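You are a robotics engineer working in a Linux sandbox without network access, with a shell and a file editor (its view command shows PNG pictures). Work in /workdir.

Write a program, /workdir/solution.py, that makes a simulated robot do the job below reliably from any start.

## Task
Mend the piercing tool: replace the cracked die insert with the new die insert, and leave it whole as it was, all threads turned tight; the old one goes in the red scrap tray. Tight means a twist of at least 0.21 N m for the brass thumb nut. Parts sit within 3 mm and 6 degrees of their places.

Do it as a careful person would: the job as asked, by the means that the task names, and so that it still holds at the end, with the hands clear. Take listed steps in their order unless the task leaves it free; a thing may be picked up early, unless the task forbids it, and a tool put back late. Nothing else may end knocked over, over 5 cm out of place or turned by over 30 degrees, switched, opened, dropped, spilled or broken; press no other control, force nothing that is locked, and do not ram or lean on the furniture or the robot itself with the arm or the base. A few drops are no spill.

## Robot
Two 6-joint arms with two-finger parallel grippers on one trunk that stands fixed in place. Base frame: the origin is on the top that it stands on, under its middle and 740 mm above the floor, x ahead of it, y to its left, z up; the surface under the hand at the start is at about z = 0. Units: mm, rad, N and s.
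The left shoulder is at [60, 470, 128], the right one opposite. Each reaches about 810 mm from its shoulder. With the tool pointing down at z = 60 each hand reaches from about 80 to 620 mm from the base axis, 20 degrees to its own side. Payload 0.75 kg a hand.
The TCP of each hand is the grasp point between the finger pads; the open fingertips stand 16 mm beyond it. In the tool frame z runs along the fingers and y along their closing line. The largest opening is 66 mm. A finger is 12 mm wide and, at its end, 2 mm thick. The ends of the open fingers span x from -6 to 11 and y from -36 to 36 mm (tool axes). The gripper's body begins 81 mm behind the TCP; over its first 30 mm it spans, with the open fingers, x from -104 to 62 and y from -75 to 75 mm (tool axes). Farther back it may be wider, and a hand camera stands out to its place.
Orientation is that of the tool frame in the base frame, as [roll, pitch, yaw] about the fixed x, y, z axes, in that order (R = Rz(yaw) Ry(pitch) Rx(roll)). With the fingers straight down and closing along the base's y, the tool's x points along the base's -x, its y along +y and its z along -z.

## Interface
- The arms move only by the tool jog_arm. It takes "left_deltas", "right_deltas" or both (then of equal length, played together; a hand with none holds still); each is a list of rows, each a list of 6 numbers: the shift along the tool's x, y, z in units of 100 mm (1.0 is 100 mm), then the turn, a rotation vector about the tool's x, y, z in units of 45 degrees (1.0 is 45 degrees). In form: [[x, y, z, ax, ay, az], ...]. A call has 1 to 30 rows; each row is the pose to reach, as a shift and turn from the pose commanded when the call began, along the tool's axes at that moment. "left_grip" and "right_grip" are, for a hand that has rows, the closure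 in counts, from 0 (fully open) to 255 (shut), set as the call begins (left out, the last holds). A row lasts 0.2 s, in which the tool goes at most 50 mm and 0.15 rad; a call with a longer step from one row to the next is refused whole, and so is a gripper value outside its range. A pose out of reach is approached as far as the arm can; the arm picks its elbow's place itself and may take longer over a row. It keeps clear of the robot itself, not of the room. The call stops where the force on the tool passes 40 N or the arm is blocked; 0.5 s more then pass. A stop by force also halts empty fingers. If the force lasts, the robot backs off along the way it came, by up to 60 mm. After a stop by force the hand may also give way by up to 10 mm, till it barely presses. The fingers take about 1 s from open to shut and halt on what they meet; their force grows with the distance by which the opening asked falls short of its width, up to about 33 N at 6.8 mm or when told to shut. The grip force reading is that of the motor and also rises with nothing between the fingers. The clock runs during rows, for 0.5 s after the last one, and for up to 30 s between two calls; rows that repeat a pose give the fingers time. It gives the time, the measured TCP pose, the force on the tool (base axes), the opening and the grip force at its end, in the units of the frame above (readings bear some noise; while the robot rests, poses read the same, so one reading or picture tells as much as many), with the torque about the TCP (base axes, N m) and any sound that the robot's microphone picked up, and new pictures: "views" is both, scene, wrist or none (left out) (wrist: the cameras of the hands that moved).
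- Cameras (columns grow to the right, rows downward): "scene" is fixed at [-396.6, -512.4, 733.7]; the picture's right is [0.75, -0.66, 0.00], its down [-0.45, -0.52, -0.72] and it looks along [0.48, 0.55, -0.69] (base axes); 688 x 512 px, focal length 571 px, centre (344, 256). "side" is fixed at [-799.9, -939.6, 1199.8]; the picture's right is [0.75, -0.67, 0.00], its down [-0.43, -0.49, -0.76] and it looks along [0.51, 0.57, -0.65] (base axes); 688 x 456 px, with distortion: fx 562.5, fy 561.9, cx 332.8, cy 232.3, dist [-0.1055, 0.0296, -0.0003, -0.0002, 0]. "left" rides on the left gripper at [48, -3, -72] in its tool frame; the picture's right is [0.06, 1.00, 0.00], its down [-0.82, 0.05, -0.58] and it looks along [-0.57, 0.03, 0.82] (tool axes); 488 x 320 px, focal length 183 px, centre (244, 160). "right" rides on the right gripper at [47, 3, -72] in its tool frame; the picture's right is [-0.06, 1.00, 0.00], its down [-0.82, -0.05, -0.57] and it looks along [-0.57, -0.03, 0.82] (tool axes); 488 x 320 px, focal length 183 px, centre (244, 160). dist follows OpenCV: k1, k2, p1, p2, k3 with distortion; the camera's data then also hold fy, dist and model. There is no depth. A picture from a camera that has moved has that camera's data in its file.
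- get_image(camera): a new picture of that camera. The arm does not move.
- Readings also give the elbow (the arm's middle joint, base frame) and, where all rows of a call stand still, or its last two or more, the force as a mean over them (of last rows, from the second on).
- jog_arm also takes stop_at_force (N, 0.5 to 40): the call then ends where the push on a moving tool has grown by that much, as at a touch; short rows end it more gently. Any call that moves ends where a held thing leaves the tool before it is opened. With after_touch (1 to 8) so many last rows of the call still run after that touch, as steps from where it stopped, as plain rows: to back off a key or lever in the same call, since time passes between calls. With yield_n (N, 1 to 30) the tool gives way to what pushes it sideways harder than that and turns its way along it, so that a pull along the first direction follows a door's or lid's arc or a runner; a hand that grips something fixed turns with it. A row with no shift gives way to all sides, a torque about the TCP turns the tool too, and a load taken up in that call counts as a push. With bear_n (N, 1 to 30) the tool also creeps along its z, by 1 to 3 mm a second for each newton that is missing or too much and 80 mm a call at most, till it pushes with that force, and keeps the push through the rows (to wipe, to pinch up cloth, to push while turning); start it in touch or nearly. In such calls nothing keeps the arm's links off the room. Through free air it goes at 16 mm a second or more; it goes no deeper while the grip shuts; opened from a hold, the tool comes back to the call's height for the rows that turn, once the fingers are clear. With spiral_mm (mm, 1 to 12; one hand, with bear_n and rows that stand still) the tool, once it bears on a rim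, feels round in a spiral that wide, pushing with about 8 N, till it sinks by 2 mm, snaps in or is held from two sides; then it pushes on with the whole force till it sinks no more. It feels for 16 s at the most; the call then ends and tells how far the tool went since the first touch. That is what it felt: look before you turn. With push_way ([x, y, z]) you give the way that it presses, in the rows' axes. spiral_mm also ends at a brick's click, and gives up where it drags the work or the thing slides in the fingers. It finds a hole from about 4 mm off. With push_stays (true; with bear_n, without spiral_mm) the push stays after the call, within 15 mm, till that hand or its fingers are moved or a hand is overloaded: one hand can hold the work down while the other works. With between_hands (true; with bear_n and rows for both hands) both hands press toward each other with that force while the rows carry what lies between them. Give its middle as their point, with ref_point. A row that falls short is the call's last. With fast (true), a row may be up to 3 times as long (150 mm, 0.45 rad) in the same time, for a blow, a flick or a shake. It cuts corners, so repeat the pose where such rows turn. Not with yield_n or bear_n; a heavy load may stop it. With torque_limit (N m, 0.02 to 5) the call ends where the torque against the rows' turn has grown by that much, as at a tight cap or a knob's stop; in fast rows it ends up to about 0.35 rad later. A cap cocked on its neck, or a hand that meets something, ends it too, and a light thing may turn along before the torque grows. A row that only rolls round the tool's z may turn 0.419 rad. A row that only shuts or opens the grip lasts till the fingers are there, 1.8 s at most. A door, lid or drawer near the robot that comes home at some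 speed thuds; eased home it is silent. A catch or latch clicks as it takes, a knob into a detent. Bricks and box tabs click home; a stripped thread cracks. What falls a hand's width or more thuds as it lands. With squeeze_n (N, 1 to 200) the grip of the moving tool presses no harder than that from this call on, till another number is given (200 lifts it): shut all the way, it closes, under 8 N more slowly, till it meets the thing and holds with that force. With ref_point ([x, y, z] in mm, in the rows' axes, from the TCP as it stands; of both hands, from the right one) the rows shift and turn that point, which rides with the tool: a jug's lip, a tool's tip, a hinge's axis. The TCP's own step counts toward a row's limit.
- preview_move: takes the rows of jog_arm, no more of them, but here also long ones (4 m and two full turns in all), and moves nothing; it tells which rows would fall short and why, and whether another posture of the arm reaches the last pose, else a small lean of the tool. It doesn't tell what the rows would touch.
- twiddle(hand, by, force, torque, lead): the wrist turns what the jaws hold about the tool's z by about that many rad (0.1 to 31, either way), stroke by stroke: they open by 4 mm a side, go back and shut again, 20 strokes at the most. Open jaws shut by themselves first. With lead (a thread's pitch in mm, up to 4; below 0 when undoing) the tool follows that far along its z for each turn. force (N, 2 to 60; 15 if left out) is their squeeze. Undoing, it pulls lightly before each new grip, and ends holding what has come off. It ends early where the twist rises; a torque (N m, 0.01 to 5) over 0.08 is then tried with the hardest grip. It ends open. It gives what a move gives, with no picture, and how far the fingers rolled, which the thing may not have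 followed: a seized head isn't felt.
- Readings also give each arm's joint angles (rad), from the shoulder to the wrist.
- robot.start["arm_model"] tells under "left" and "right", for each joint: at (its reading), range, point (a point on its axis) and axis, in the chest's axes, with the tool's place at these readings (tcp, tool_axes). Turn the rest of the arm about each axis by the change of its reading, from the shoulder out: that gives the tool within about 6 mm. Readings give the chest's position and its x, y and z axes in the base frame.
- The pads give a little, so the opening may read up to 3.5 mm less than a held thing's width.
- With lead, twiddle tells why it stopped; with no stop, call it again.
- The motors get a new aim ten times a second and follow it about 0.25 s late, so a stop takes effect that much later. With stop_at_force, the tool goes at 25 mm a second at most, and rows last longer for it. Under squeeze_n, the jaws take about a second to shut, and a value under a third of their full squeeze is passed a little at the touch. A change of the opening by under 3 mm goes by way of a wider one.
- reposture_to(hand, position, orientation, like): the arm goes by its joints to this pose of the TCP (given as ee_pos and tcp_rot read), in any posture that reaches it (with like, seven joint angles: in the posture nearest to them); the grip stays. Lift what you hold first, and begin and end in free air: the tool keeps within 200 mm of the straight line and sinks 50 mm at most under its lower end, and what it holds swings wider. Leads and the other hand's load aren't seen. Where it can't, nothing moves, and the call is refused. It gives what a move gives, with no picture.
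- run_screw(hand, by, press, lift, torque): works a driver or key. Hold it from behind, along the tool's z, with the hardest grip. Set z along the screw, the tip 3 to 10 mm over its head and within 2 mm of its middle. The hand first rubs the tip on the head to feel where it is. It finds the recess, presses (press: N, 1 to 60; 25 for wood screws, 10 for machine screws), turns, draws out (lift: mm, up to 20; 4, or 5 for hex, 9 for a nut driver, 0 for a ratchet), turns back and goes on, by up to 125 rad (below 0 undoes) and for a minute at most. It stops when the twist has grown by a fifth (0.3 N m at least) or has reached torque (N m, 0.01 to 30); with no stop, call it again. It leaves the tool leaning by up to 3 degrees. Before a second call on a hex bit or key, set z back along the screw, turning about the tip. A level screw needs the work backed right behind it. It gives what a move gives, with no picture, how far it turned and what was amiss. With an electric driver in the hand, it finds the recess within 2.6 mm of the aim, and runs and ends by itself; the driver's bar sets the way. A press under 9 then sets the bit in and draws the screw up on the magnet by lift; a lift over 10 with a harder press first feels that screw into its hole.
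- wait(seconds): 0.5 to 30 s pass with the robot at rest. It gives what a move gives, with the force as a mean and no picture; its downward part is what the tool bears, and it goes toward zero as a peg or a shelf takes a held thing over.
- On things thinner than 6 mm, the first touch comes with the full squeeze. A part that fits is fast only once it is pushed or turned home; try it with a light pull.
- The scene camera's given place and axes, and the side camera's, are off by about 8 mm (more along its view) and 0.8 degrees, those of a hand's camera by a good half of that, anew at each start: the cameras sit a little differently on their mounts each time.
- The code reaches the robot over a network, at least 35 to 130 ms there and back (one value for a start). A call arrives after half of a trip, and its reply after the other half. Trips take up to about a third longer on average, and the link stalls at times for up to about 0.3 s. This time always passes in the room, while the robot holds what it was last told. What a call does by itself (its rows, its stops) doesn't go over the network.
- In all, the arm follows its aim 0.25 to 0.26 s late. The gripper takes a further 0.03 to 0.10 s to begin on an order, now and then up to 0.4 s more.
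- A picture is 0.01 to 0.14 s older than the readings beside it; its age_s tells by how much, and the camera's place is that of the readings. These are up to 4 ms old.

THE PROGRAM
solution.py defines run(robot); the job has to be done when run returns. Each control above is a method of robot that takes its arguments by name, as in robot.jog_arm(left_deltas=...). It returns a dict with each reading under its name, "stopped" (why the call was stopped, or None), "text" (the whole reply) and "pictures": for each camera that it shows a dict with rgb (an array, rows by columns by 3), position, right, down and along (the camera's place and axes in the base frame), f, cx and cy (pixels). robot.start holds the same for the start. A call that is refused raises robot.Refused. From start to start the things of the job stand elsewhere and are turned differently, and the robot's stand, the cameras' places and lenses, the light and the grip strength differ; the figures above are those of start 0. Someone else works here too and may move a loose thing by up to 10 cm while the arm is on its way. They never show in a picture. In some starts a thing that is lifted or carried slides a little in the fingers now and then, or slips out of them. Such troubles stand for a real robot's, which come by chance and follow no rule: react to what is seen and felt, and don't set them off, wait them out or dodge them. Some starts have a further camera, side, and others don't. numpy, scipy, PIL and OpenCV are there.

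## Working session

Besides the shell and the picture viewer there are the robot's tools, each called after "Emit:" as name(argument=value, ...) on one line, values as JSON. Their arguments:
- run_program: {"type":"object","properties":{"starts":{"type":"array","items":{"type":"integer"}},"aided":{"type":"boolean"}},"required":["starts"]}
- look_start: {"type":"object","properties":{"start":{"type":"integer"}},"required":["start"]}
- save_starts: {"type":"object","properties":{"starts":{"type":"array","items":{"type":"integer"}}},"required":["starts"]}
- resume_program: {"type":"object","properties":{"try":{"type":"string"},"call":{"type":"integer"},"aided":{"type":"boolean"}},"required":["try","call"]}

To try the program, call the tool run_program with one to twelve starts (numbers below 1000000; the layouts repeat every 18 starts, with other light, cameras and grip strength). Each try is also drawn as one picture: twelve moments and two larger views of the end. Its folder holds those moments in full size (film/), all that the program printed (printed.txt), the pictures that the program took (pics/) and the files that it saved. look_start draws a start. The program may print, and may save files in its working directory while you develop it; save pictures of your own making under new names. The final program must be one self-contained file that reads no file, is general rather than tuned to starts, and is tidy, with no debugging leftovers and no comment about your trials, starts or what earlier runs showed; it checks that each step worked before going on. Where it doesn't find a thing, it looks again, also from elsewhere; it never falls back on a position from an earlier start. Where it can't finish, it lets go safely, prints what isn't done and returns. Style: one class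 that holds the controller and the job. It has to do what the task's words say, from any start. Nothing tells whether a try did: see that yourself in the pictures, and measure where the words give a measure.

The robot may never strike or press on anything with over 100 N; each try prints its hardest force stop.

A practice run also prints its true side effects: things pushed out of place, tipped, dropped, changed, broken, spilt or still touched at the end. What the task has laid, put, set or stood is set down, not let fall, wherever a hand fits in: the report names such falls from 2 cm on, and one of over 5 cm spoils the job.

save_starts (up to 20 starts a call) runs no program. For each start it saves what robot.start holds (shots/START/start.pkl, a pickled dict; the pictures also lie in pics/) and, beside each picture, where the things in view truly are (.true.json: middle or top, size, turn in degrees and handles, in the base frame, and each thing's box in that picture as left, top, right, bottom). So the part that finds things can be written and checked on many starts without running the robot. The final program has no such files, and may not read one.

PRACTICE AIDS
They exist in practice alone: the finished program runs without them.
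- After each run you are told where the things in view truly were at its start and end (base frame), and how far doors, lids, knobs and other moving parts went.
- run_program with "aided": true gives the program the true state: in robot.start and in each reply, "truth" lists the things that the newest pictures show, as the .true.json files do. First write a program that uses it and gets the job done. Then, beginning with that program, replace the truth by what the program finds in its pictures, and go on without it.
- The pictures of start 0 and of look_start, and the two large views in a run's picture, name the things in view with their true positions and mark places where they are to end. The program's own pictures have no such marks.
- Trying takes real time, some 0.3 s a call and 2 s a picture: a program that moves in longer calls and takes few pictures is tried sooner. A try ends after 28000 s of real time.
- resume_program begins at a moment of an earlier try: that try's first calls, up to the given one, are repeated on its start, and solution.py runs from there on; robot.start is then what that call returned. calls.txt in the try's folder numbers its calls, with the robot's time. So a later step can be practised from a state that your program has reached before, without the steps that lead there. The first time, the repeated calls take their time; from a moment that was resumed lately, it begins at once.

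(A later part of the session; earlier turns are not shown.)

```bash
cd /workdir && cat src/a_geom.py src/b_fit.py src/c_fingers.py
```

```text
import contextlib
import functools
import itertools
from types import SimpleNamespace as Record

import cv2
import numpy as np
from scipy.optimize import minimize
from scipy.spatial import cKDTree
from scipy.spatial.transform import Rotation

DEG = np.pi / 180
UP = np.array([0.0, 0.0, 1.0])


# ---------------------------------------------------------------- poses (4 x 4, mm)

def pose(shift=(0, 0, 0), turn=(0, 0, 0)):
    T = np.eye(4)
    T[:3, :3] = cv2.Rodrigues(np.asarray(turn, float))[0]
    T[:3, 3] = shift
    return T


def flat(x, y, z=0.0, yaw=0.0):
    return pose((x, y, z), (0, 0, yaw))


def inv(T):
    out = np.eye(4)
    out[:3, :3] = T[:3, :3].T
    out[:3, 3] = -T[:3, :3].T @ T[:3, 3]
    return out


def six(T):
    """Shift and rotation vector of a pose."""
    return np.r_[T[:3, 3], Rotation.from_matrix(T[:3, :3]).as_rotvec()]


def apply(T, points):
    return np.asarray(points, float) @ T[:3, :3].T + T[:3, 3]


def shifted(T, shift):
    return pose(shift) @ T


def raised(T, height):
    return shifted(T, height * UP)


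def difference(goal, T):
    """Shift and turn, in base axes, that lead from T to the goal."""
    return np.r_[goal[:3, 3] - T[:3, 3], Rotation.from_matrix(goal[:3, :3] @ T[:3, :3].T).as_rotvec()]


def nudged(T, change):
    """The pose T after a shift and a turn about its origin, both in base axes."""
    out = pose(turn=change[3:]) @ T
    out[:3, 3] = T[:3, 3] + change[:3]
    return out


def yaw_of(T):
    return np.arctan2(T[1, 0], T[0, 0])


def upright(T):
    return flat(*T[:3, 3], yaw_of(T))


def squared(shape, T, within):
    """A shape's pose with one of its axes set plumb, if that takes no more than the given angle."""
    axis, middle = np.abs(T[2, :3]).argmax(), pose(shape.edges[:, :3].mean(0))
    hinge = np.cross(T[:3, axis] * np.sign(T[2, axis]), UP)
    angle = np.arcsin(norm(hinge))
    return nudged(T @ middle, np.r_[0, 0, 0, angle * unit(hinge)]) @ inv(middle) if angle < within else T


def wrap(angle, period=2 * np.pi):
    return (angle + period / 2) % period - period / 2


def norm(v):
    return np.linalg.norm(v, axis=-1)


def unit(v):
    return v / np.maximum(norm(v), 1e-9)[..., None]


# ---------------------------------------------------------------- shapes

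SPACING = 1.5
MARGIN = 25.0
ROUND = np.c_[np.cos(np.arange(16) * np.pi / 8), np.sin(np.arange(16) * np.pi / 8), np.zeros(16)]


def line(a, b, face1=(0, 0, 0), face2=(0, 0, 0), spacing=SPACING):
    """Edge samples, one a row: point, tangent and the normals of the two faces that meet there."""
    a, b = np.asarray(a, float), np.asarray(b, float)
    n = max(1, int(norm(b - a) / spacing))
    points = a + np.outer((np.arange(n) + 0.5) / n, b - a)
    return np.c_[points, np.tile(np.r_[unit(b - a), face1, face2], (n, 1))]


def ring(x, r, z, side=1, hole=False):
    n = int(max(16, 2 * np.pi * r / SPACING))
    angle = (np.arange(n) + 0.5) * 2 * np.pi / n
    out = np.c_[np.cos(angle), np.sin(angle), np.zeros(n)]
    cap = np.tile(side * UP, (n, 1))
    return np.c_[r * out + (x, 0, z), np.cross(UP, out), cap, -cap if hole else out]


def prism(corners, z0, z1):
    corners = np.c_[np.asarray(corners, float), np.zeros(len(corners))]
    ahead = np.roll(corners, -1, 0)
    normals = unit(np.cross(ahead - corners, UP))
    edges = []
    for a, b, n, before in zip(corners, ahead, normals, np.roll(normals, 1, 0)):
        edges += [line(a + z1 * UP, b + z1 * UP, UP, n), line(a + z0 * UP, b + z0 * UP, -UP, n),
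                  line(a + z0 * UP, a + z1 * UP, before, n)]
    planes = np.r_[np.c_[normals, (normals * corners).sum(1)], [[0, 0, 1, z1], [0, 0, -1, -z0]]]
    return Record(edges=np.vstack(edges), solids=[planes], barrels=[])


def box(length, width, z0, z1, x=0.0):
    signs = np.array([[-1, -1], [1, -1], [1, 1], [-1, 1]])
    return prism(signs * (length / 2, width / 2) + (x, 0), z0, z1)


def cylinder(r, z0, z1):
    planes = np.r_[np.c_[ROUND, np.full(len(ROUND), 0.98 * r)], [[0, 0, 1, z1], [0, 0, -1, -z0]]]
    return Record(edges=np.r_[ring(0, r, z1), ring(0, r, z0, -1)], solids=[planes], barrels=[(z0 * UP, z1 * UP, r)])


def hole(r, z, x=0.0):
    return Record(edges=ring(x, r, z, hole=True), solids=[], barrels=[])


def join(*shapes):
    return Record(edges=np.vstack([s.edges for s in shapes]),
                  solids=[p for s in shapes for p in s.solids],
                  barrels=[b for s in shapes for b in s.barrels])


def placed(shape, T):
    R, shift = T[:3, :3], T[:3, 3]
    return Record(edges=shape.edges @ np.kron(np.eye(4), R.T) + np.r_[shift, np.zeros(9)],
                  solids=[np.c_[p[:, :3] @ R.T, p[:, 3] + p[:, :3] @ R.T @ shift] for p in shape.solids],
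                  barrels=[(*apply(T, (a, b)), r) for a, b, r in shape.barrels])


def grounded(shape, turn):
    """The pose in which a shape, so turned, lies on the plane z = 0 with its middle over the origin."""
    low, high = bounds(shape, pose(turn=turn))
    return pose(-low - (high - low) * (0.5, 0.5, 0), turn)


def bounds(shape, T):
    """The lowest and the highest corner of the box round a shape at T."""
    points = apply(T, shape.edges[:, :3])
    return np.array([points.min(0), points.max(0)])


def clearance(shape, T, centres, radii=0):
    """The gaps, up to MARGIN, between balls and a shape at T."""
    points, corners = apply(inv(T), centres), shape.edges[:, :3]
    near = norm(points - np.clip(points, corners.min(0), corners.max(0))) - radii < MARGIN
    gaps = np.full(near.shape, np.inf)
    gaps[near] = np.min([(points[near] @ planes[:, :3].T - planes[:, 3]).max(-1) for planes in shape.solids], 0)
    return np.minimum(gaps - radii, MARGIN)


def hidden(solids, eye, points, margin):
    """Which points the convex solids, grown by the margin, hide from the eye."""
    out = np.zeros(len(points), bool)
    rays = points - eye
    for planes in solids:
        rate = rays @ planes[:, :3].T
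        rate[np.abs(rate) < 1e-9] = 1e-9
        t = (planes[:, 3] + margin - planes[:, :3] @ eye) / rate
        enter = np.maximum(np.where(rate < 0, t, 0).max(1), 0)
        out |= enter < np.minimum(np.where(rate > 0, t, 1).min(1), 1)
    return out


def contour(shape, eye):
    """The edge samples that a shape shows to the eye, with the sides of its round bodies."""
    edges = [shape.edges]
    for a, b, r in shape.barrels:
        side = np.cross(unit(b - a), eye - a)
        near = r / max(norm(side), r)
        if near < 0.95:
            toward, across = r * near * unit(np.cross(side, b - a)), r * np.sqrt(1 - near ** 2) * unit(side)
            edges += [line(a + toward + sign * across, b + toward + sign * across) for sign in (-1, 1)]
    edges = np.vstack(edges)
    return edges[~hidden(shape.solids, eye, edges[:, :3], -0.05)]


# ---------------------------------------------------------------- fitting shapes to pictures

def make_view(picture):
    rgb = np.ascontiguousarray(picture["rgb"], np.uint8)
    f, centre = picture["f"], np.array([picture["cx"], picture["cy"]]) - 0.5
    if picture.get("dist") is not None:
        ideal = np.array([[f, 0, centre[0]], [0, f, centre[1]], [0, 0, 1]])
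        lens = ideal.copy()
        lens[1, 1] = picture.get("fy", f)
        maps = cv2.initUndistortRectifyMap(lens, np.array(picture["dist"], float), None, ideal,
                                           rgb.shape[1::-1], cv2.CV_32FC1)
        rgb = cv2.remap(rgb, *maps, cv2.INTER_CUBIC, borderMode=cv2.BORDER_REPLICATE)
    T = pose(picture["position"])
    axes = np.c_[picture["right"], picture["down"], picture["along"]]
    T[:3, :3] = Rotation.from_matrix(axes).as_matrix()
    image = cv2.GaussianBlur(rgb.astype(np.float32), (0, 0), 0.6)
    return Record(image=image, f=f, centre=centre, T=T, size=np.array(rgb.shape[1::-1]),
                  masked=np.zeros(rgb.shape[:2], bool))


def project(view, points):
    return view.f * points[..., :2] / np.maximum(points[..., 2:], 1.0) + view.centre


def sample(image, uv):
    uv = uv.astype(np.float32)
    return cv2.remap(image, uv[..., 0], uv[..., 1], cv2.INTER_LINEAR, borderMode=cv2.BORDER_REPLICATE)


def in_sight(view, uv, border=3):
    inside = ((uv >= border) & (uv <= view.size - 1 - border)).all(-1)
    col, row = np.moveaxis(np.clip(np.round(uv), 0, view.size - 1).astype(int), -1, 0)
    return inside & ~view.masked[row, col]


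def cover(view, points):
    """Leave the patch that these points (camera frame) span out of all fitting."""
    uv = np.clip(project(view, points[points[:, 2] > 0]), -5000, 5000)
    if len(uv):
        hull = cv2.convexHull(np.round(uv).astype(np.int32))
        cv2.fillConvexPoly(view.masked.view(np.uint8), hull, 1)
        cv2.polylines(view.masked.view(np.uint8), [hull], True, 1, 6)


def outline(view, shape, T, blockers=()):
    """The edge samples of a shape at T (camera frame) that the picture should show."""
    eye = inv(T)[:3, 3]
    edges = contour(shape, eye)
    points = apply(T, edges[:, :3])
    edges = edges[(points[:, 2] > 8) & in_sight(view, project(view, points))]
    for other, at in blockers:
        edges = edges[~hidden(other.solids, inv(at)[:3, 3], apply(inv(at) @ T, edges[:, :3]), 1.0)]
    uv = project(view, apply(T, edges[:, :3]))
    along = project(view, apply(T, edges[:, :3] + edges[:, 3:6])) - uv
    normal = unit(along[:, ::-1] * (1, -1))
    weight = np.minimum(norm(along) * SPACING / 2, 1.0)
    sight = eye - edges[:, :3]
    crease = ((edges[:, 6:9] * sight).sum(1) > 0) & ((edges[:, 9:] * sight).sum(1) > 0)
    if len(uv):
        i, j = cKDTree(uv).query_pairs(2.8, output_type="ndarray").T
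        twin = (np.abs((normal[i] * normal[j]).sum(1)) > 0.9) & (
            norm(np.cross(edges[j, :3] - edges[i, :3], edges[i, 3:6])) > 1.2)
        for a, b in ((i[twin], j[twin]), (j[twin], i[twin])):
            weight[np.unique(a[crease[a] | ~crease[b]])] *= 0.1
    return Record(points=edges[:, :3], uv=uv, normal=normal, weight=weight, crease=crease)


def find_edges(view, seen, reach):
    """Offset (pixels, along the normal) and strength of the likeliest edge near each sample."""
    steps = np.arange(-reach - 1, reach + 1.01, 0.5)
    spots = seen.uv[:, None] + steps[:, None] * seen.normal[:, None]
    along = (seen.normal[:, ::-1] * (1, -1))[:, None]
    profile = sum(sample(view.image, spots + k * along) for k in (-0.8, 0, 0.8)) / 3
    slope = norm(profile[:, 2:] - profile[:, :-2])
    left, mid, right, steps = slope[:, :-2], slope[:, 1:-1], slope[:, 2:], steps[2:-2]
    merit = ((mid >= left) & (mid > right)) * np.sqrt(mid) * np.exp(-0.7 * (steps / reach) ** 2)
    pick = (np.arange(len(mid)), merit.argmax(1))
    bend = np.minimum(left[pick] - 2 * mid[pick] + right[pick], -1e-6)
    offset = steps[pick[1]] + 0.25 * np.clip((left[pick] - right[pick]) / bend, -1, 1)
    return offset, mid[pick] * (merit[pick] > 0)


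def fit(view, shape, T, pivot, spread, blockers=(), begin=None, reaches=(5, 3, 2, 1.5)):
    """Refine the pose T of a shape in the camera frame on the picture's edges.

    The change is a shift and turn in the frame `pivot`, with standard deviations `spread`."""
    local = inv(pivot) @ T
    change = np.zeros(6) if begin is None else six(inv(pivot) @ begin @ inv(local))
    prior = np.diag(1 / np.asarray(spread, float) ** 2)
    result = Record(T=T, score=0.0, support=0.0, change=change, info=prior)
    for reach in reaches:
        seen = outline(view, shape, pivot @ pose(change[:3], change[3:]) @ local, blockers)
        if len(seen.uv) < 12:
            return result
        offset, strength = find_edges(view, seen, reach)
        found = seen.uv + offset[:, None] * seen.normal
        trust = seen.weight * np.clip((strength - 2.5) / 12, 0, 1)
        points = apply(local, seen.points)
        for width in (1.3 * reach, reach, 0.7 * reach):
            turned = apply(pose(turn=change[3:]), points)
            at = apply(pivot, turned + change[:3])
            miss = ((found - project(view, at)) * seen.normal).sum(1)
            pull = np.c_[seen.normal, -(seen.normal * at[:, :2]).sum(1) / at[:, 2]]
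            pull = (view.f * pull / at[:, 2:]) @ pivot[:3, :3]
            J = np.c_[pull, np.cross(turned, pull)]
            w = trust * np.clip(1 - (miss / width) ** 2, 0, 1) ** 2 / (0.4 * reach) ** 2
            info = J.T @ (w[:, None] * J)
            change = change + np.linalg.solve(info + prior, J.T @ (w * miss) - prior @ change)
    good = np.clip((strength - 3) / 4, 0, 1) * np.clip(2.5 - np.abs(miss) / np.hypot(0.35, 0.25 * view.f / at[:, 2]), 0, 1)
    share = seen.weight * np.where(seen.crease, 0.4, 1.0)
    return Record(T=pivot @ pose(change[:3], change[3:]) @ local, score=share @ good / share.sum(),
                  support=seen.weight @ good, change=change, info=info)


def fit_jointly(views, shape, T, spread, blockers):
    """Refine the pose T of a shape in the base frame on several views at once."""
    prior = np.diag(1 / np.asarray(spread, float) ** 2)
    for reaches in ((9, 6, 4), (4, 3), (2, 1.5)):
        fits = [fit(view, shape, inv(view.T) @ T, inv(view.T) @ T, spread, blockers(view), None, reaches) for view in views]
        change = np.linalg.solve(sum(found.info for found in fits) + prior,
                                 sum((found.info + prior) @ found.change for found in fits))
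        T = T @ pose(change[:3], change[3:])
    return T


def slide_search(view, shape, T, reach, rolls=(0,), blockers=(), count=3):
    """Poses near T, by turns of the camera alone, whose outline lies best on the picture's edges."""
    seen = outline(view, shape, T, blockers)
    if len(seen.uv) < 12:
        return []
    every = slice(None, None, 1 + len(seen.uv) // 250)
    weight = (seen.weight * np.where(seen.crease, 0.4, 1.0))[every]
    soft = cv2.GaussianBlur(view.image, (0, 0), 0.8)
    gx, gy = (cv2.Sobel(soft, cv2.CV_32F, *d, scale=0.125) for d in ((1, 0), (0, 1)))
    maps = []
    for angle in np.arange(8) * np.pi / 8:
        across = norm(np.float32(np.cos(angle)) * gx + np.float32(np.sin(angle)) * gy)
        maps.append(across / (across + 10))
    maps = [np.maximum(maps[k] - maps[k - 4], 0) * ~view.masked for k in range(8)]
    maps = [np.pad(cv2.GaussianBlur(m, (0, 0), 1.2), reach) for m in maps]
    rays = apply(T, seen.points[every])
    middle = unit(weight @ unit(rays))
    slant = np.arctan2(seen.normal[every, 1], seen.normal[every, 0])
    span = 2 * reach + 1
    peaks = []
    for roll in rolls:
        spin = pose(turn=roll * middle)
        uv = np.clip(np.round(project(view, apply(spin, rays))), 0, view.size - 1).astype(int)
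        total = np.zeros((span, span), np.float32)
        for (col, row), k, w in zip(uv, np.round((slant + roll) * 8 / np.pi).astype(int) % 8, weight):
            total += np.float32(w) * maps[k][row:row + span, col:col + span]
        for row, col in np.argwhere(total == cv2.dilate(total, np.ones((7, 7), np.uint8)))[:400]:
            peaks.append((total[row, col], np.array([col, row]) - reach, spin))
    chosen, poses = [], []
    for _, shift, spin in sorted(peaks, key=lambda peak: -peak[0]):
        if len(poses) < count and all(norm(shift - other) > 4 for other in chosen):
            aim = unit(np.r_[project(view, middle * 100) + shift - view.centre, view.f])
            chosen.append(shift)
            poses.append(pose(turn=np.cross(middle, aim)) @ spin @ T)
    return poses


def register(view, shape, T, pivot, spread, blockers=(), reach=0):
    """Like fit, looking farther and farther round T (at last by `reach` pixels) till the shape matches well."""
    fits = []
    for reaches in ((2, 2, 1.5), (4, 3, 2, 1.5), (9, 6, 4, 3, 2, 1.5)):
        if all(found.score < 0.92 for found in fits):
            fits.append(fit(view, shape, T, pivot, spread, blockers, None, reaches))
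    if reach and all(found.score < 0.75 for found in fits):
        fits += [fit(view, shape, T, pivot, spread, blockers, begin, (8, 6, 4, 3, 2, 1.5))
                 for begin in slide_search(view, shape, T, reach, np.arange(-2, 3) * reach / 700, blockers)]
    return max(fits, key=lambda found: found.score)


# ---------------------------------------------------------------- the fingers as the hand camera sees them

FINGER_EDGES = np.array([
    [[10.88, 0.07, 16.19], [2.16, -0.04, 16.04]],
    [[-1.00, -0.09, 16.88], [-25.66, 6.72, -51.11]],
    [[8.45, 2.08, 15.69], [18.36, 23.30, -33.14]],
    [[12.33, 6.51, -45.03], [19.94, 7.41, -53.15]],
    [[19.59, 7.87, -55.11], [6.37, 7.74, -55.18]],
    [[-16.62, 24.56, -48.03], [-12.30, 23.08, -37.08]]])
MOUNT_SPREAD = [3, 3, 6, 0.005, 0.005, 0.005]
FINGER_HULLS = [
    np.array([[10.5, 0.5, 16], [0, 0.5, 16], [9, 2, 16], [-36, 10.5, -82], [21, 29, -46], [0, 45, -70]]),
    np.array([[23, 6, -40], [26.5, 8, -46], [24, 24, -41], [20, 40, -50], [-10, 20, -80], [0, 45, -70]])]


def on_finger(points, side, opening):
    return points * (1, side, 1) + (0, side * opening / 2, 0)


def finger_shape(opening):
    edges = [line(*on_finger(edge, side, opening), spacing=1.0) for edge in FINGER_EDGES for side in (-1, 1)]
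    return Record(edges=np.vstack(edges), solids=[], barrels=[])


def fit_fingers(view, mount, opening):
    """Fit the open fingers to the picture of their hand's camera, from many places round its given mount."""
    shape, T = finger_shape(opening), inv(mount)
    shifts = itertools.product(range(-12, 13, 6), range(-12, 13, 6), range(-22, 23, 11))
    fits = [fit(view, shape, T, np.eye(4), MOUNT_SPREAD, (), shifted(T, shift), (16, 10, 6, 4, 2, 1.5))
            for shift in shifts]
    best = max(fits, key=lambda found: found.score)
    return fit(view, shape, T, np.eye(4), MOUNT_SPREAD, (), best.T, (2, 1.5, 1.5, 1.5))


def mask_fingers(view, mount, opening):
    for hull in FINGER_HULLS:
        for side in (-1, 1):
            cover(view, apply(inv(mount), on_finger(hull, side, opening)))
```

```bash
cd /workdir && cat src/d_arm.py src/f_search.py src/h_plan.py
```

```text
# ---------------------------------------------------------------- arm kinematics

JOINTS = [0, 1, 3, 4, 5, 6]
ROW_UNITS = np.r_[[100.0] * 3, [np.pi / 4] * 3]


def make_chain(start, hand):
    model = start["arm_model"][hand]
    chest = np.round(start["chest position"])
    tcp = pose(model["tcp"] + chest)
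    tcp[:3, :3] = Rotation.from_matrix(np.transpose(model["tool_axes"])).as_matrix()
    return Record(at=np.array(model["at"])[JOINTS], limits=np.array(model["range"])[JOINTS], tcp=tcp,
                  points=np.array(model["point"])[JOINTS] + chest, axes=unit(np.array(model["axis"])[JOINTS]))


def forward(chain, q):
    """Tool pose, Jacobian and the joints' places at the joint angles q."""
    T, points, axes = np.eye(4), np.zeros((6, 3)), np.zeros((6, 3))
    for j, (point, axis, angle) in enumerate(zip(chain.points, chain.axes, q - chain.at)):
        points[j], axes[j] = apply(T, point), T[:3, :3] @ axis
        step = pose(turn=axis * angle)
        step[:3, 3] = point - step[:3, :3] @ point
        T = T @ step
    T = T @ chain.tcp
    return T, np.c_[np.cross(axes, T[:3, 3] - points), axes].T, points


def solve_joints(chain, goal, q):
    """Joint angles near q that reach the goal, or None."""
    for _ in range(25):
        T, J, _ = forward(chain, q)
        step = np.linalg.lstsq(J, difference(goal, T), rcond=None)[0]
        q = q + step * min(1, 0.6 / max(np.abs(step).max(), 1e-9))
        if np.abs(step).max() < 2e-3:
            return q
    return None


# ---------------------------------------------------------------- the robot's body as balls (x, y, z, radius)

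def rod(a, b, count):
    return np.linspace(a, b, count)


GRIPPER = np.r_[rod((0, -50, -101, 28), (0, 50, -101, 28), 5), rod((42, 0, -90, 22), (-85, 0, -104, 24), 6),
                rod((0, 0, -135, 45), (0, 0, -200, 40), 3)]
FINGER = np.r_[rod((5, 0, 11, 5), (3, 4, -12, 10), 4), rod((1, 9, -26, 15), (-5, 21, -65, 26), 3)]
MAST = [cylinder(50, 0, 44.8), placed(cylinder(16, 15, 420), pose((0, 0, 91), (0, -0.32, 0))), cylinder(34, 45, 102)]
ARM_FOOT = [cylinder(107, 0, 20), cylinder(60, 20, 90), cylinder(48, 90, 155), box(130, 74, 0, 45, -135)]
FOOT_BERTH = join(*ARM_FOOT, cylinder(85, 20, 165))


def hand_balls(opening):
    return np.vstack([GRIPPER] + [np.c_[on_finger(FINGER[:, :3], side, opening), FINGER[:, 3]] for side in (-1, 1)])


def posture(chain, poses, balls):
    """For many hand poses at once: the balls of hand and arm, the elbow, the wrist's turn and the reach to spare."""
    shoulder, axes = chain.points[1], poses[:, :3, :3].swapaxes(1, 2)
    upper, fore, hand = norm(np.diff([*chain.points[[1, 2, 4]], chain.tcp[:3, 3]], axis=0))
    wrist = poses[:, :3, 3] - hand * axes[:, 2]
    span = norm(wrist - shoulder)
    out = unit((wrist - shoulder) * (1, 1, 0))
    rise = np.arcsin((wrist - shoulder)[:, 2] / span) + np.arccos(
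        np.clip((upper ** 2 + span ** 2 - fore ** 2) / (2 * upper * span), -1, 1))
    elbow, knee = (shoulder + upper * (np.cos(a)[:, None] * out + np.outer(np.sin(a), UP)) for a in (rise, rise + 0.2))
    links = np.r_[rod(shoulder, knee, 11)[4:], rod(elbow, wrist, 9)[:-1]].swapaxes(0, 1)
    along = unit(wrist - elbow)
    back = np.einsum("nij,nj->in", axes, -along)
    bend = (axes[:, 2] * np.cross(np.cross(UP, out), along)).sum(1)
    turn = np.abs(np.arctan2(back[1], back[0]))
    spare = np.min([upper + fore - span, 100 * (chain.limits[4, 1] - np.arccos(-back[2])),
                    300 * (chain.limits[5, 1] - 0.25 - turn), 600 * (bend - 0.1), -600 * (axes[:, 2, 2] + 0.53)], 0)
    return Record(centres=np.hstack([balls[:, :3] @ axes + poses[:, None, :3, 3], links]),
                  radii=np.r_[balls[:, 3], [24] * 7, 46, [30] * 7], elbow=elbow, turn=turn, spare=spare)


# ---------------------------------------------------------------- finding things on the table

def shades(view):
    """Warmth, greenness and brightness of each pixel, as logarithms and against the table's white."""
    logs = np.log(view.image + 6)
    light = logs.mean(2)
    logs -= np.median(logs[~view.masked & (light >= np.median(light[~view.masked]))], 0)
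    return logs @ np.float32([[1, -0.5, 1 / 3], [0, 1, 1 / 3], [-1, -0.5, 1 / 3]])


def from_above(view, image, grid, z):
    points = apply(inv(view.T), np.dstack([*grid, np.full(grid[0].shape, z)]))
    uv = project(view, points)
    return sample(image, uv), in_sight(view, uv) & (points[..., 2] > 8)


def edge_field(image, valid):
    """Edge strength and doubled direction as a complex number, so that clutter cancels out."""
    slope = cv2.Sobel(image, cv2.CV_32F, 1, 0, scale=0.125) + 1j * cv2.Sobel(image, cv2.CV_32F, 0, 1, scale=0.125)
    field = (slope ** 2).sum(2) * cv2.erode(valid.astype(np.uint8), None)
    field = field / (np.abs(field) + 60)
    return cv2.GaussianBlur(field.real, (0, 0), 0.8), cv2.GaussianBlur(field.imag, (0, 0), 0.8)


def peaks_of(field, floor, count):
    peaks = np.argwhere((field == cv2.dilate(field, np.ones((9, 9), np.uint8))) & (field > floor))
    return peaks[np.argsort(-field[tuple(peaks.T)])[:count]]


def share_of(view, marked, shape, T):
    """The share of marked pixels in the picture of a shape at T (camera frame)."""
    mask = np.zeros(view.masked.shape, np.uint8)
    uv = np.clip(project(view, apply(T, shape.edges[::3, :3])), -2000, 2000)
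    cv2.fillConvexPoly(mask, cv2.convexHull(np.round(uv).astype(np.int32)), 1)
    inside = (cv2.erode(mask, None) > 0) & ~view.masked
    return (marked[inside] > 0).sum() / (inside.sum() + 1)


def leeway(thing, T, tilt):
    """How far a thing may be turned, about the base's axes, from where it is thought to be."""
    return tilt, tilt, min(0.15, thing.symmetry / 8 + norm(T[:2, 2]))


def search(view, thing, stance, centre, radius, blockers=(), count=6):
    """Places within the radius where the thing may lie in the given stance."""
    shape = placed(thing.shape, stance)
    size, distance = norm(shape.edges[:, :2]).max(), norm(view.T[:3, 3] - (*centre, 0))
    cell = max(size / 30, radius / 250, 0.7 * distance / view.f, 1.0)
    pad = int(size / cell) + 2
    steps = np.arange(-int(radius / cell) - pad, int(radius / cell) + pad + 1) * cell
    grid, span = np.meshgrid(centre[0] + steps, centre[1] + steps), len(steps) - 2 * pad
    image = cv2.GaussianBlur(view.image, (0, 0), 0.4 * cell * view.f / distance)
    layer = functools.cache(lambda z: edge_field(*from_above(view, image, grid, z)))
    best, best_yaw = np.zeros((span, span), np.float32), np.zeros((span, span))
    for yaw in np.arange(0, thing.symmetry if abs(stance[2, 0]) < 0.1 else 2 * np.pi, 2.5 * cell / size):
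        seen = contour(shape, apply(inv(flat(*centre, 0, yaw)), view.T[:3, 3]))
        seen = seen[np.abs(seen[:, 5]) < 0.9][::1 + len(seen) // 160]
        spots = (apply(flat(0, 0, 0, yaw), seen[:, :3])[:, :2] / cell).round().astype(int) + pad
        total = np.zeros_like(best)
        for (col, row), z, slant in zip(spots, seen[:, 2].round(), 2 * (np.arctan2(seen[:, 4], seen[:, 3]) + yaw)):
            for field, weight in zip(layer(z), (np.cos(slant), np.sin(slant))):
                total -= np.float32(weight / len(seen)) * field[row:row + span, col:col + span]
        best_yaw[total > best] = yaw
        best = np.maximum(best, total)
    coloured, tilt = cv2.inRange(shades(view), *thing.colour), 0.15 if thing.fallen else 0.012
    tint, valid = from_above(view, coloured, grid, np.median(shape.edges[:, 2]))
    patch = (round(0.35 * pad / thing.coloured),) * 2
    tint = cv2.blur(np.float32(tint > 0) * valid, patch) / (cv2.blur(np.float32(valid), patch) + 0.01)
    best *= np.minimum(0.4 * tint / thing.coloured ** 2, 1)[pad:-pad, pad:-pad]
    for row, col in peaks_of(best, 0.03, count):
        T = flat(grid[0][0, col + pad], grid[1][row + pad, 0], 0, best_yaw[row, col]) @ stance
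        pivot = inv(view.T) @ pose(T[:3, 3])
        spread = (8, 8, 0.012 * norm(pivot[:3, 3]), *leeway(thing, T, tilt))
        found = fit(view, thing.shape, inv(view.T) @ T, pivot, spread, blockers)
        found.merit = found.score * min(share_of(view, coloured, thing.shape, found.T) / thing.coloured, 1)
        found.T = view.T @ found.T
        yield found


def search_leaflet(view, cell=12, radius=720):
    """The pose in which the leaflet's drawings best match the picture, and how well they do."""
    tones = shades(view)
    blue = cv2.GaussianBlur(np.float32(cv2.inRange(tones, *PALE_BLUE) > 0), (0, 0), 1.5)
    black = cv2.dilate(np.float32(cv2.inRange(tones, *BLACK) > 0), np.ones((5, 5), np.uint8))
    traits = np.dstack([cv2.GaussianBlur(-tones[..., 2], (0, 0), 1.5), blue, black])

    def match(place):
        T = inv(view.T) @ flat(*place[:2], 0, place[2] / 150)
        points = apply(T, INK_SPOTS)
        uv = project(view, points)
        found = sample(traits, uv[None])[0]
        seen = in_sight(view, uv) & (points[:, 2] > 30) & ((found[:, 2] < 0.5) | (INK > 0.6))
        if seen.mean() < 0.2 or (inv(T)[:3, 3] - INK_SPOTS[0]) @ (0, -2, 1) < 50:
            return 0.0
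        by_shade, by_colour, _ = unit((found[seen] - found[seen].mean(0)).T) @ unit(INK[seen] - INK[seen].mean())
        return by_shade * np.clip(by_colour / 0.4, 0, 1) * seen.mean() ** 0.2

    weights = (INK > 0.35) / (INK > 0.35).sum() - (INK < 0.02) / (INK < 0.02).sum()
    spots, weights = INK_SPOTS[weights != 0][::5], weights[weights != 0][::5]
    pad, span = 240 // cell, 2 * radius // cell + 1
    steps = (np.arange(span + 2 * pad) - pad) * cell - radius
    layers = {z: np.multiply(*from_above(view, blue, np.meshgrid(steps, steps), z)) for z in set(spots[:, 2])}
    places = [(0, 0, 0)]
    for yaw in np.arange(0, 360, 6) * DEG:
        cells = (apply(flat(0, 0, 0, yaw), spots)[:, :2] / cell).round().astype(int) + pad
        total = sum(np.float32(weight) * layers[z][row:row + span, col:col + span]
                    for (col, row), z, weight in zip(cells, spots[:, 2], weights))
        places += [(steps[col + pad], steps[row + pad], 150 * yaw) for row, col in peaks_of(total, 0.02, 12)]
    best = min((minimize(lambda place: -match(place), begin, method="Nelder-Mead",
                         options=dict(initial_simplex=begin + 10 * np.eye(4, 3), xatol=0.5, fatol=0.01))
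                for begin in sorted(places, key=match)[-6:]), key=lambda result: result.fun)
    return Record(merit=-best.fun, T=flat(*best.x[:2], 0, best.x[2] / 150))


    # ------------------------------------------------------------ keeping clear

    def balls(self, opening, part=None, in_hand=None):
        points = apply(in_hand, part.shape.edges[::7, :3]) if part else np.zeros((0, 3))
        return np.r_[hand_balls(opening), np.c_[points, np.zeros(len(points))]]

    def present_balls(self, arm):
        return self.balls(arm.opening, arm.load, arm.load.in_hand) if arm.load else self.balls(WIDE_OPEN)

    def room(self, arm, poses, balls, left_out=()):
        """The arm's posture at each pose, its gap to all things and how far its elbow sticks out behind the stand."""
        body = posture(arm.chain, np.array(poses), balls)
        unseen = [thing.height for thing in self.things if thing.T is None and not thing.seated
                  and (thing is not self.leaflet or thing.wanted)]
        ground = max(unseen) if unseen else np.where(body.radii > 20, 0, -np.inf)
        obstacles = [(thing.shape, thing.T) for thing in self.others(arm.load, *left_out)]
        obstacles += [(join(*MAST), np.eye(4)), (FOOT_BERTH, flat(*arm.shoulder[:2]))]
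        gaps = [clearance(shape, T, body.centres, body.radii) for shape, T in obstacles]
        body.gap = np.min(gaps + [body.centres[..., 2] - body.radii - ground], (0, 2))
        body.behind = np.maximum(np.abs(body.elbow[:, 1]) - abs(arm.shoulder[1]) - ELBOW_ROOM, 0)
        return body

    def comfort(self, arm, poses, balls, left_out=(), lifts=(0,)):
        """How well the arm can be at each pose and the given heights above it; below zero it can't."""
        body = self.room(arm, [raised(T, lift) for lift in lifts for T in poses], balls, left_out)
        merit = (120 + np.minimum(body.gap, 4 * body.gap - 15) - 0.4 * body.behind - body.turn
                 - 200 / np.maximum(body.spare, 4))
        return np.where((body.gap > -2) & (body.spare > 4), merit, -1).reshape(len(lifts), -1).min(0)

    def travel(self, arm, goal):
        """Go to the goal by the shortest of many ways that keeps clear of everything."""
        start, balls = self.tcp(arm), self.present_balls(arm)
        across = unit(np.cross(UP, goal[:3, 3] - start[:3, 3]))
        ways = [[]]
        for z in (65, 85, 105, 125, 150, 180, 220, 270, 315):
            a, b = raised(start, z - start[2, 3]), raised(goal, z - goal[2, 3])
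            between = self.path(arm, [a, b], 40)
            ways += [[a], [b], [a, b]]
            for middle in (shifted(between[len(between) // 2], side * across) for side in (-140, -60, 60, 140)):
                ways += [[middle], [a, middle], [middle, b], [a, middle, b]]
        ways.sort(key=lambda way: norm(np.diff(np.array([start, *way, goal])[:, :3, 3], axis=0)).sum())
        best = Record(fault=np.inf)
        for way in ways:
            poses = np.array(self.path(arm, [start, *way, goal], 16))
            body = self.room(arm, poses, balls)
            wanted = np.min([body.gap[end] + 0.15 * norm(poses[:, :3, 3] - poses[end, :3, 3]) for end in (0, -1)], 0)
            fault = ((np.minimum(wanted, MARGIN) - body.gap).max() + body.behind.max() - body.behind[[0, -1]].max()
                     + 5 * max(min(2, body.spare[0]) - body.spare.min(), 0)
                     + max(min(20, *body.spare[[0, -1]]) - body.spare.min(), 0) / 2)
            if fault < best.fault - 1:
                best = Record(fault=fault, way=way, body=body)
            if fault < 3:
                break
        if best.body.gap.min() < min(0, *best.body.gap[[0, -1]]) - 3:
            raise InterruptedError("the %s arm has no clear way" % arm.name)
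        self.move(arm, *best.way, goal, step=12 if best.body.behind.max() > 5 else 30,
                  opening=None if arm.load else WIDE_OPEN)

    def rest(self, arm):
        """Take an arm out of the other's way."""
        if not arm.resting:
            bearings = -np.sign(arm.shoulder[1]) * np.array([12, 25]) * DEG
            poses = [flat(*arm.shoulder[:2], 0, bearing) @ hand_at(reach, 0, z, np.pi)
                     for z in (190, 315) for reach in (310, 260) for bearing in bearings]
            self.travel(arm, poses[np.argmax(self.comfort(arm, poses, self.present_balls(arm)).round())])
            arm.resting = True

    def use(self, arm):
        for other in self.arms:
            if other is not arm:
                self.rest(other)
        if self.tool.sure and not arm.located and not self.visit(self.tool, [arm]):
            raise InterruptedError("the %s hand's camera doesn't find the tool" % arm.name)
```

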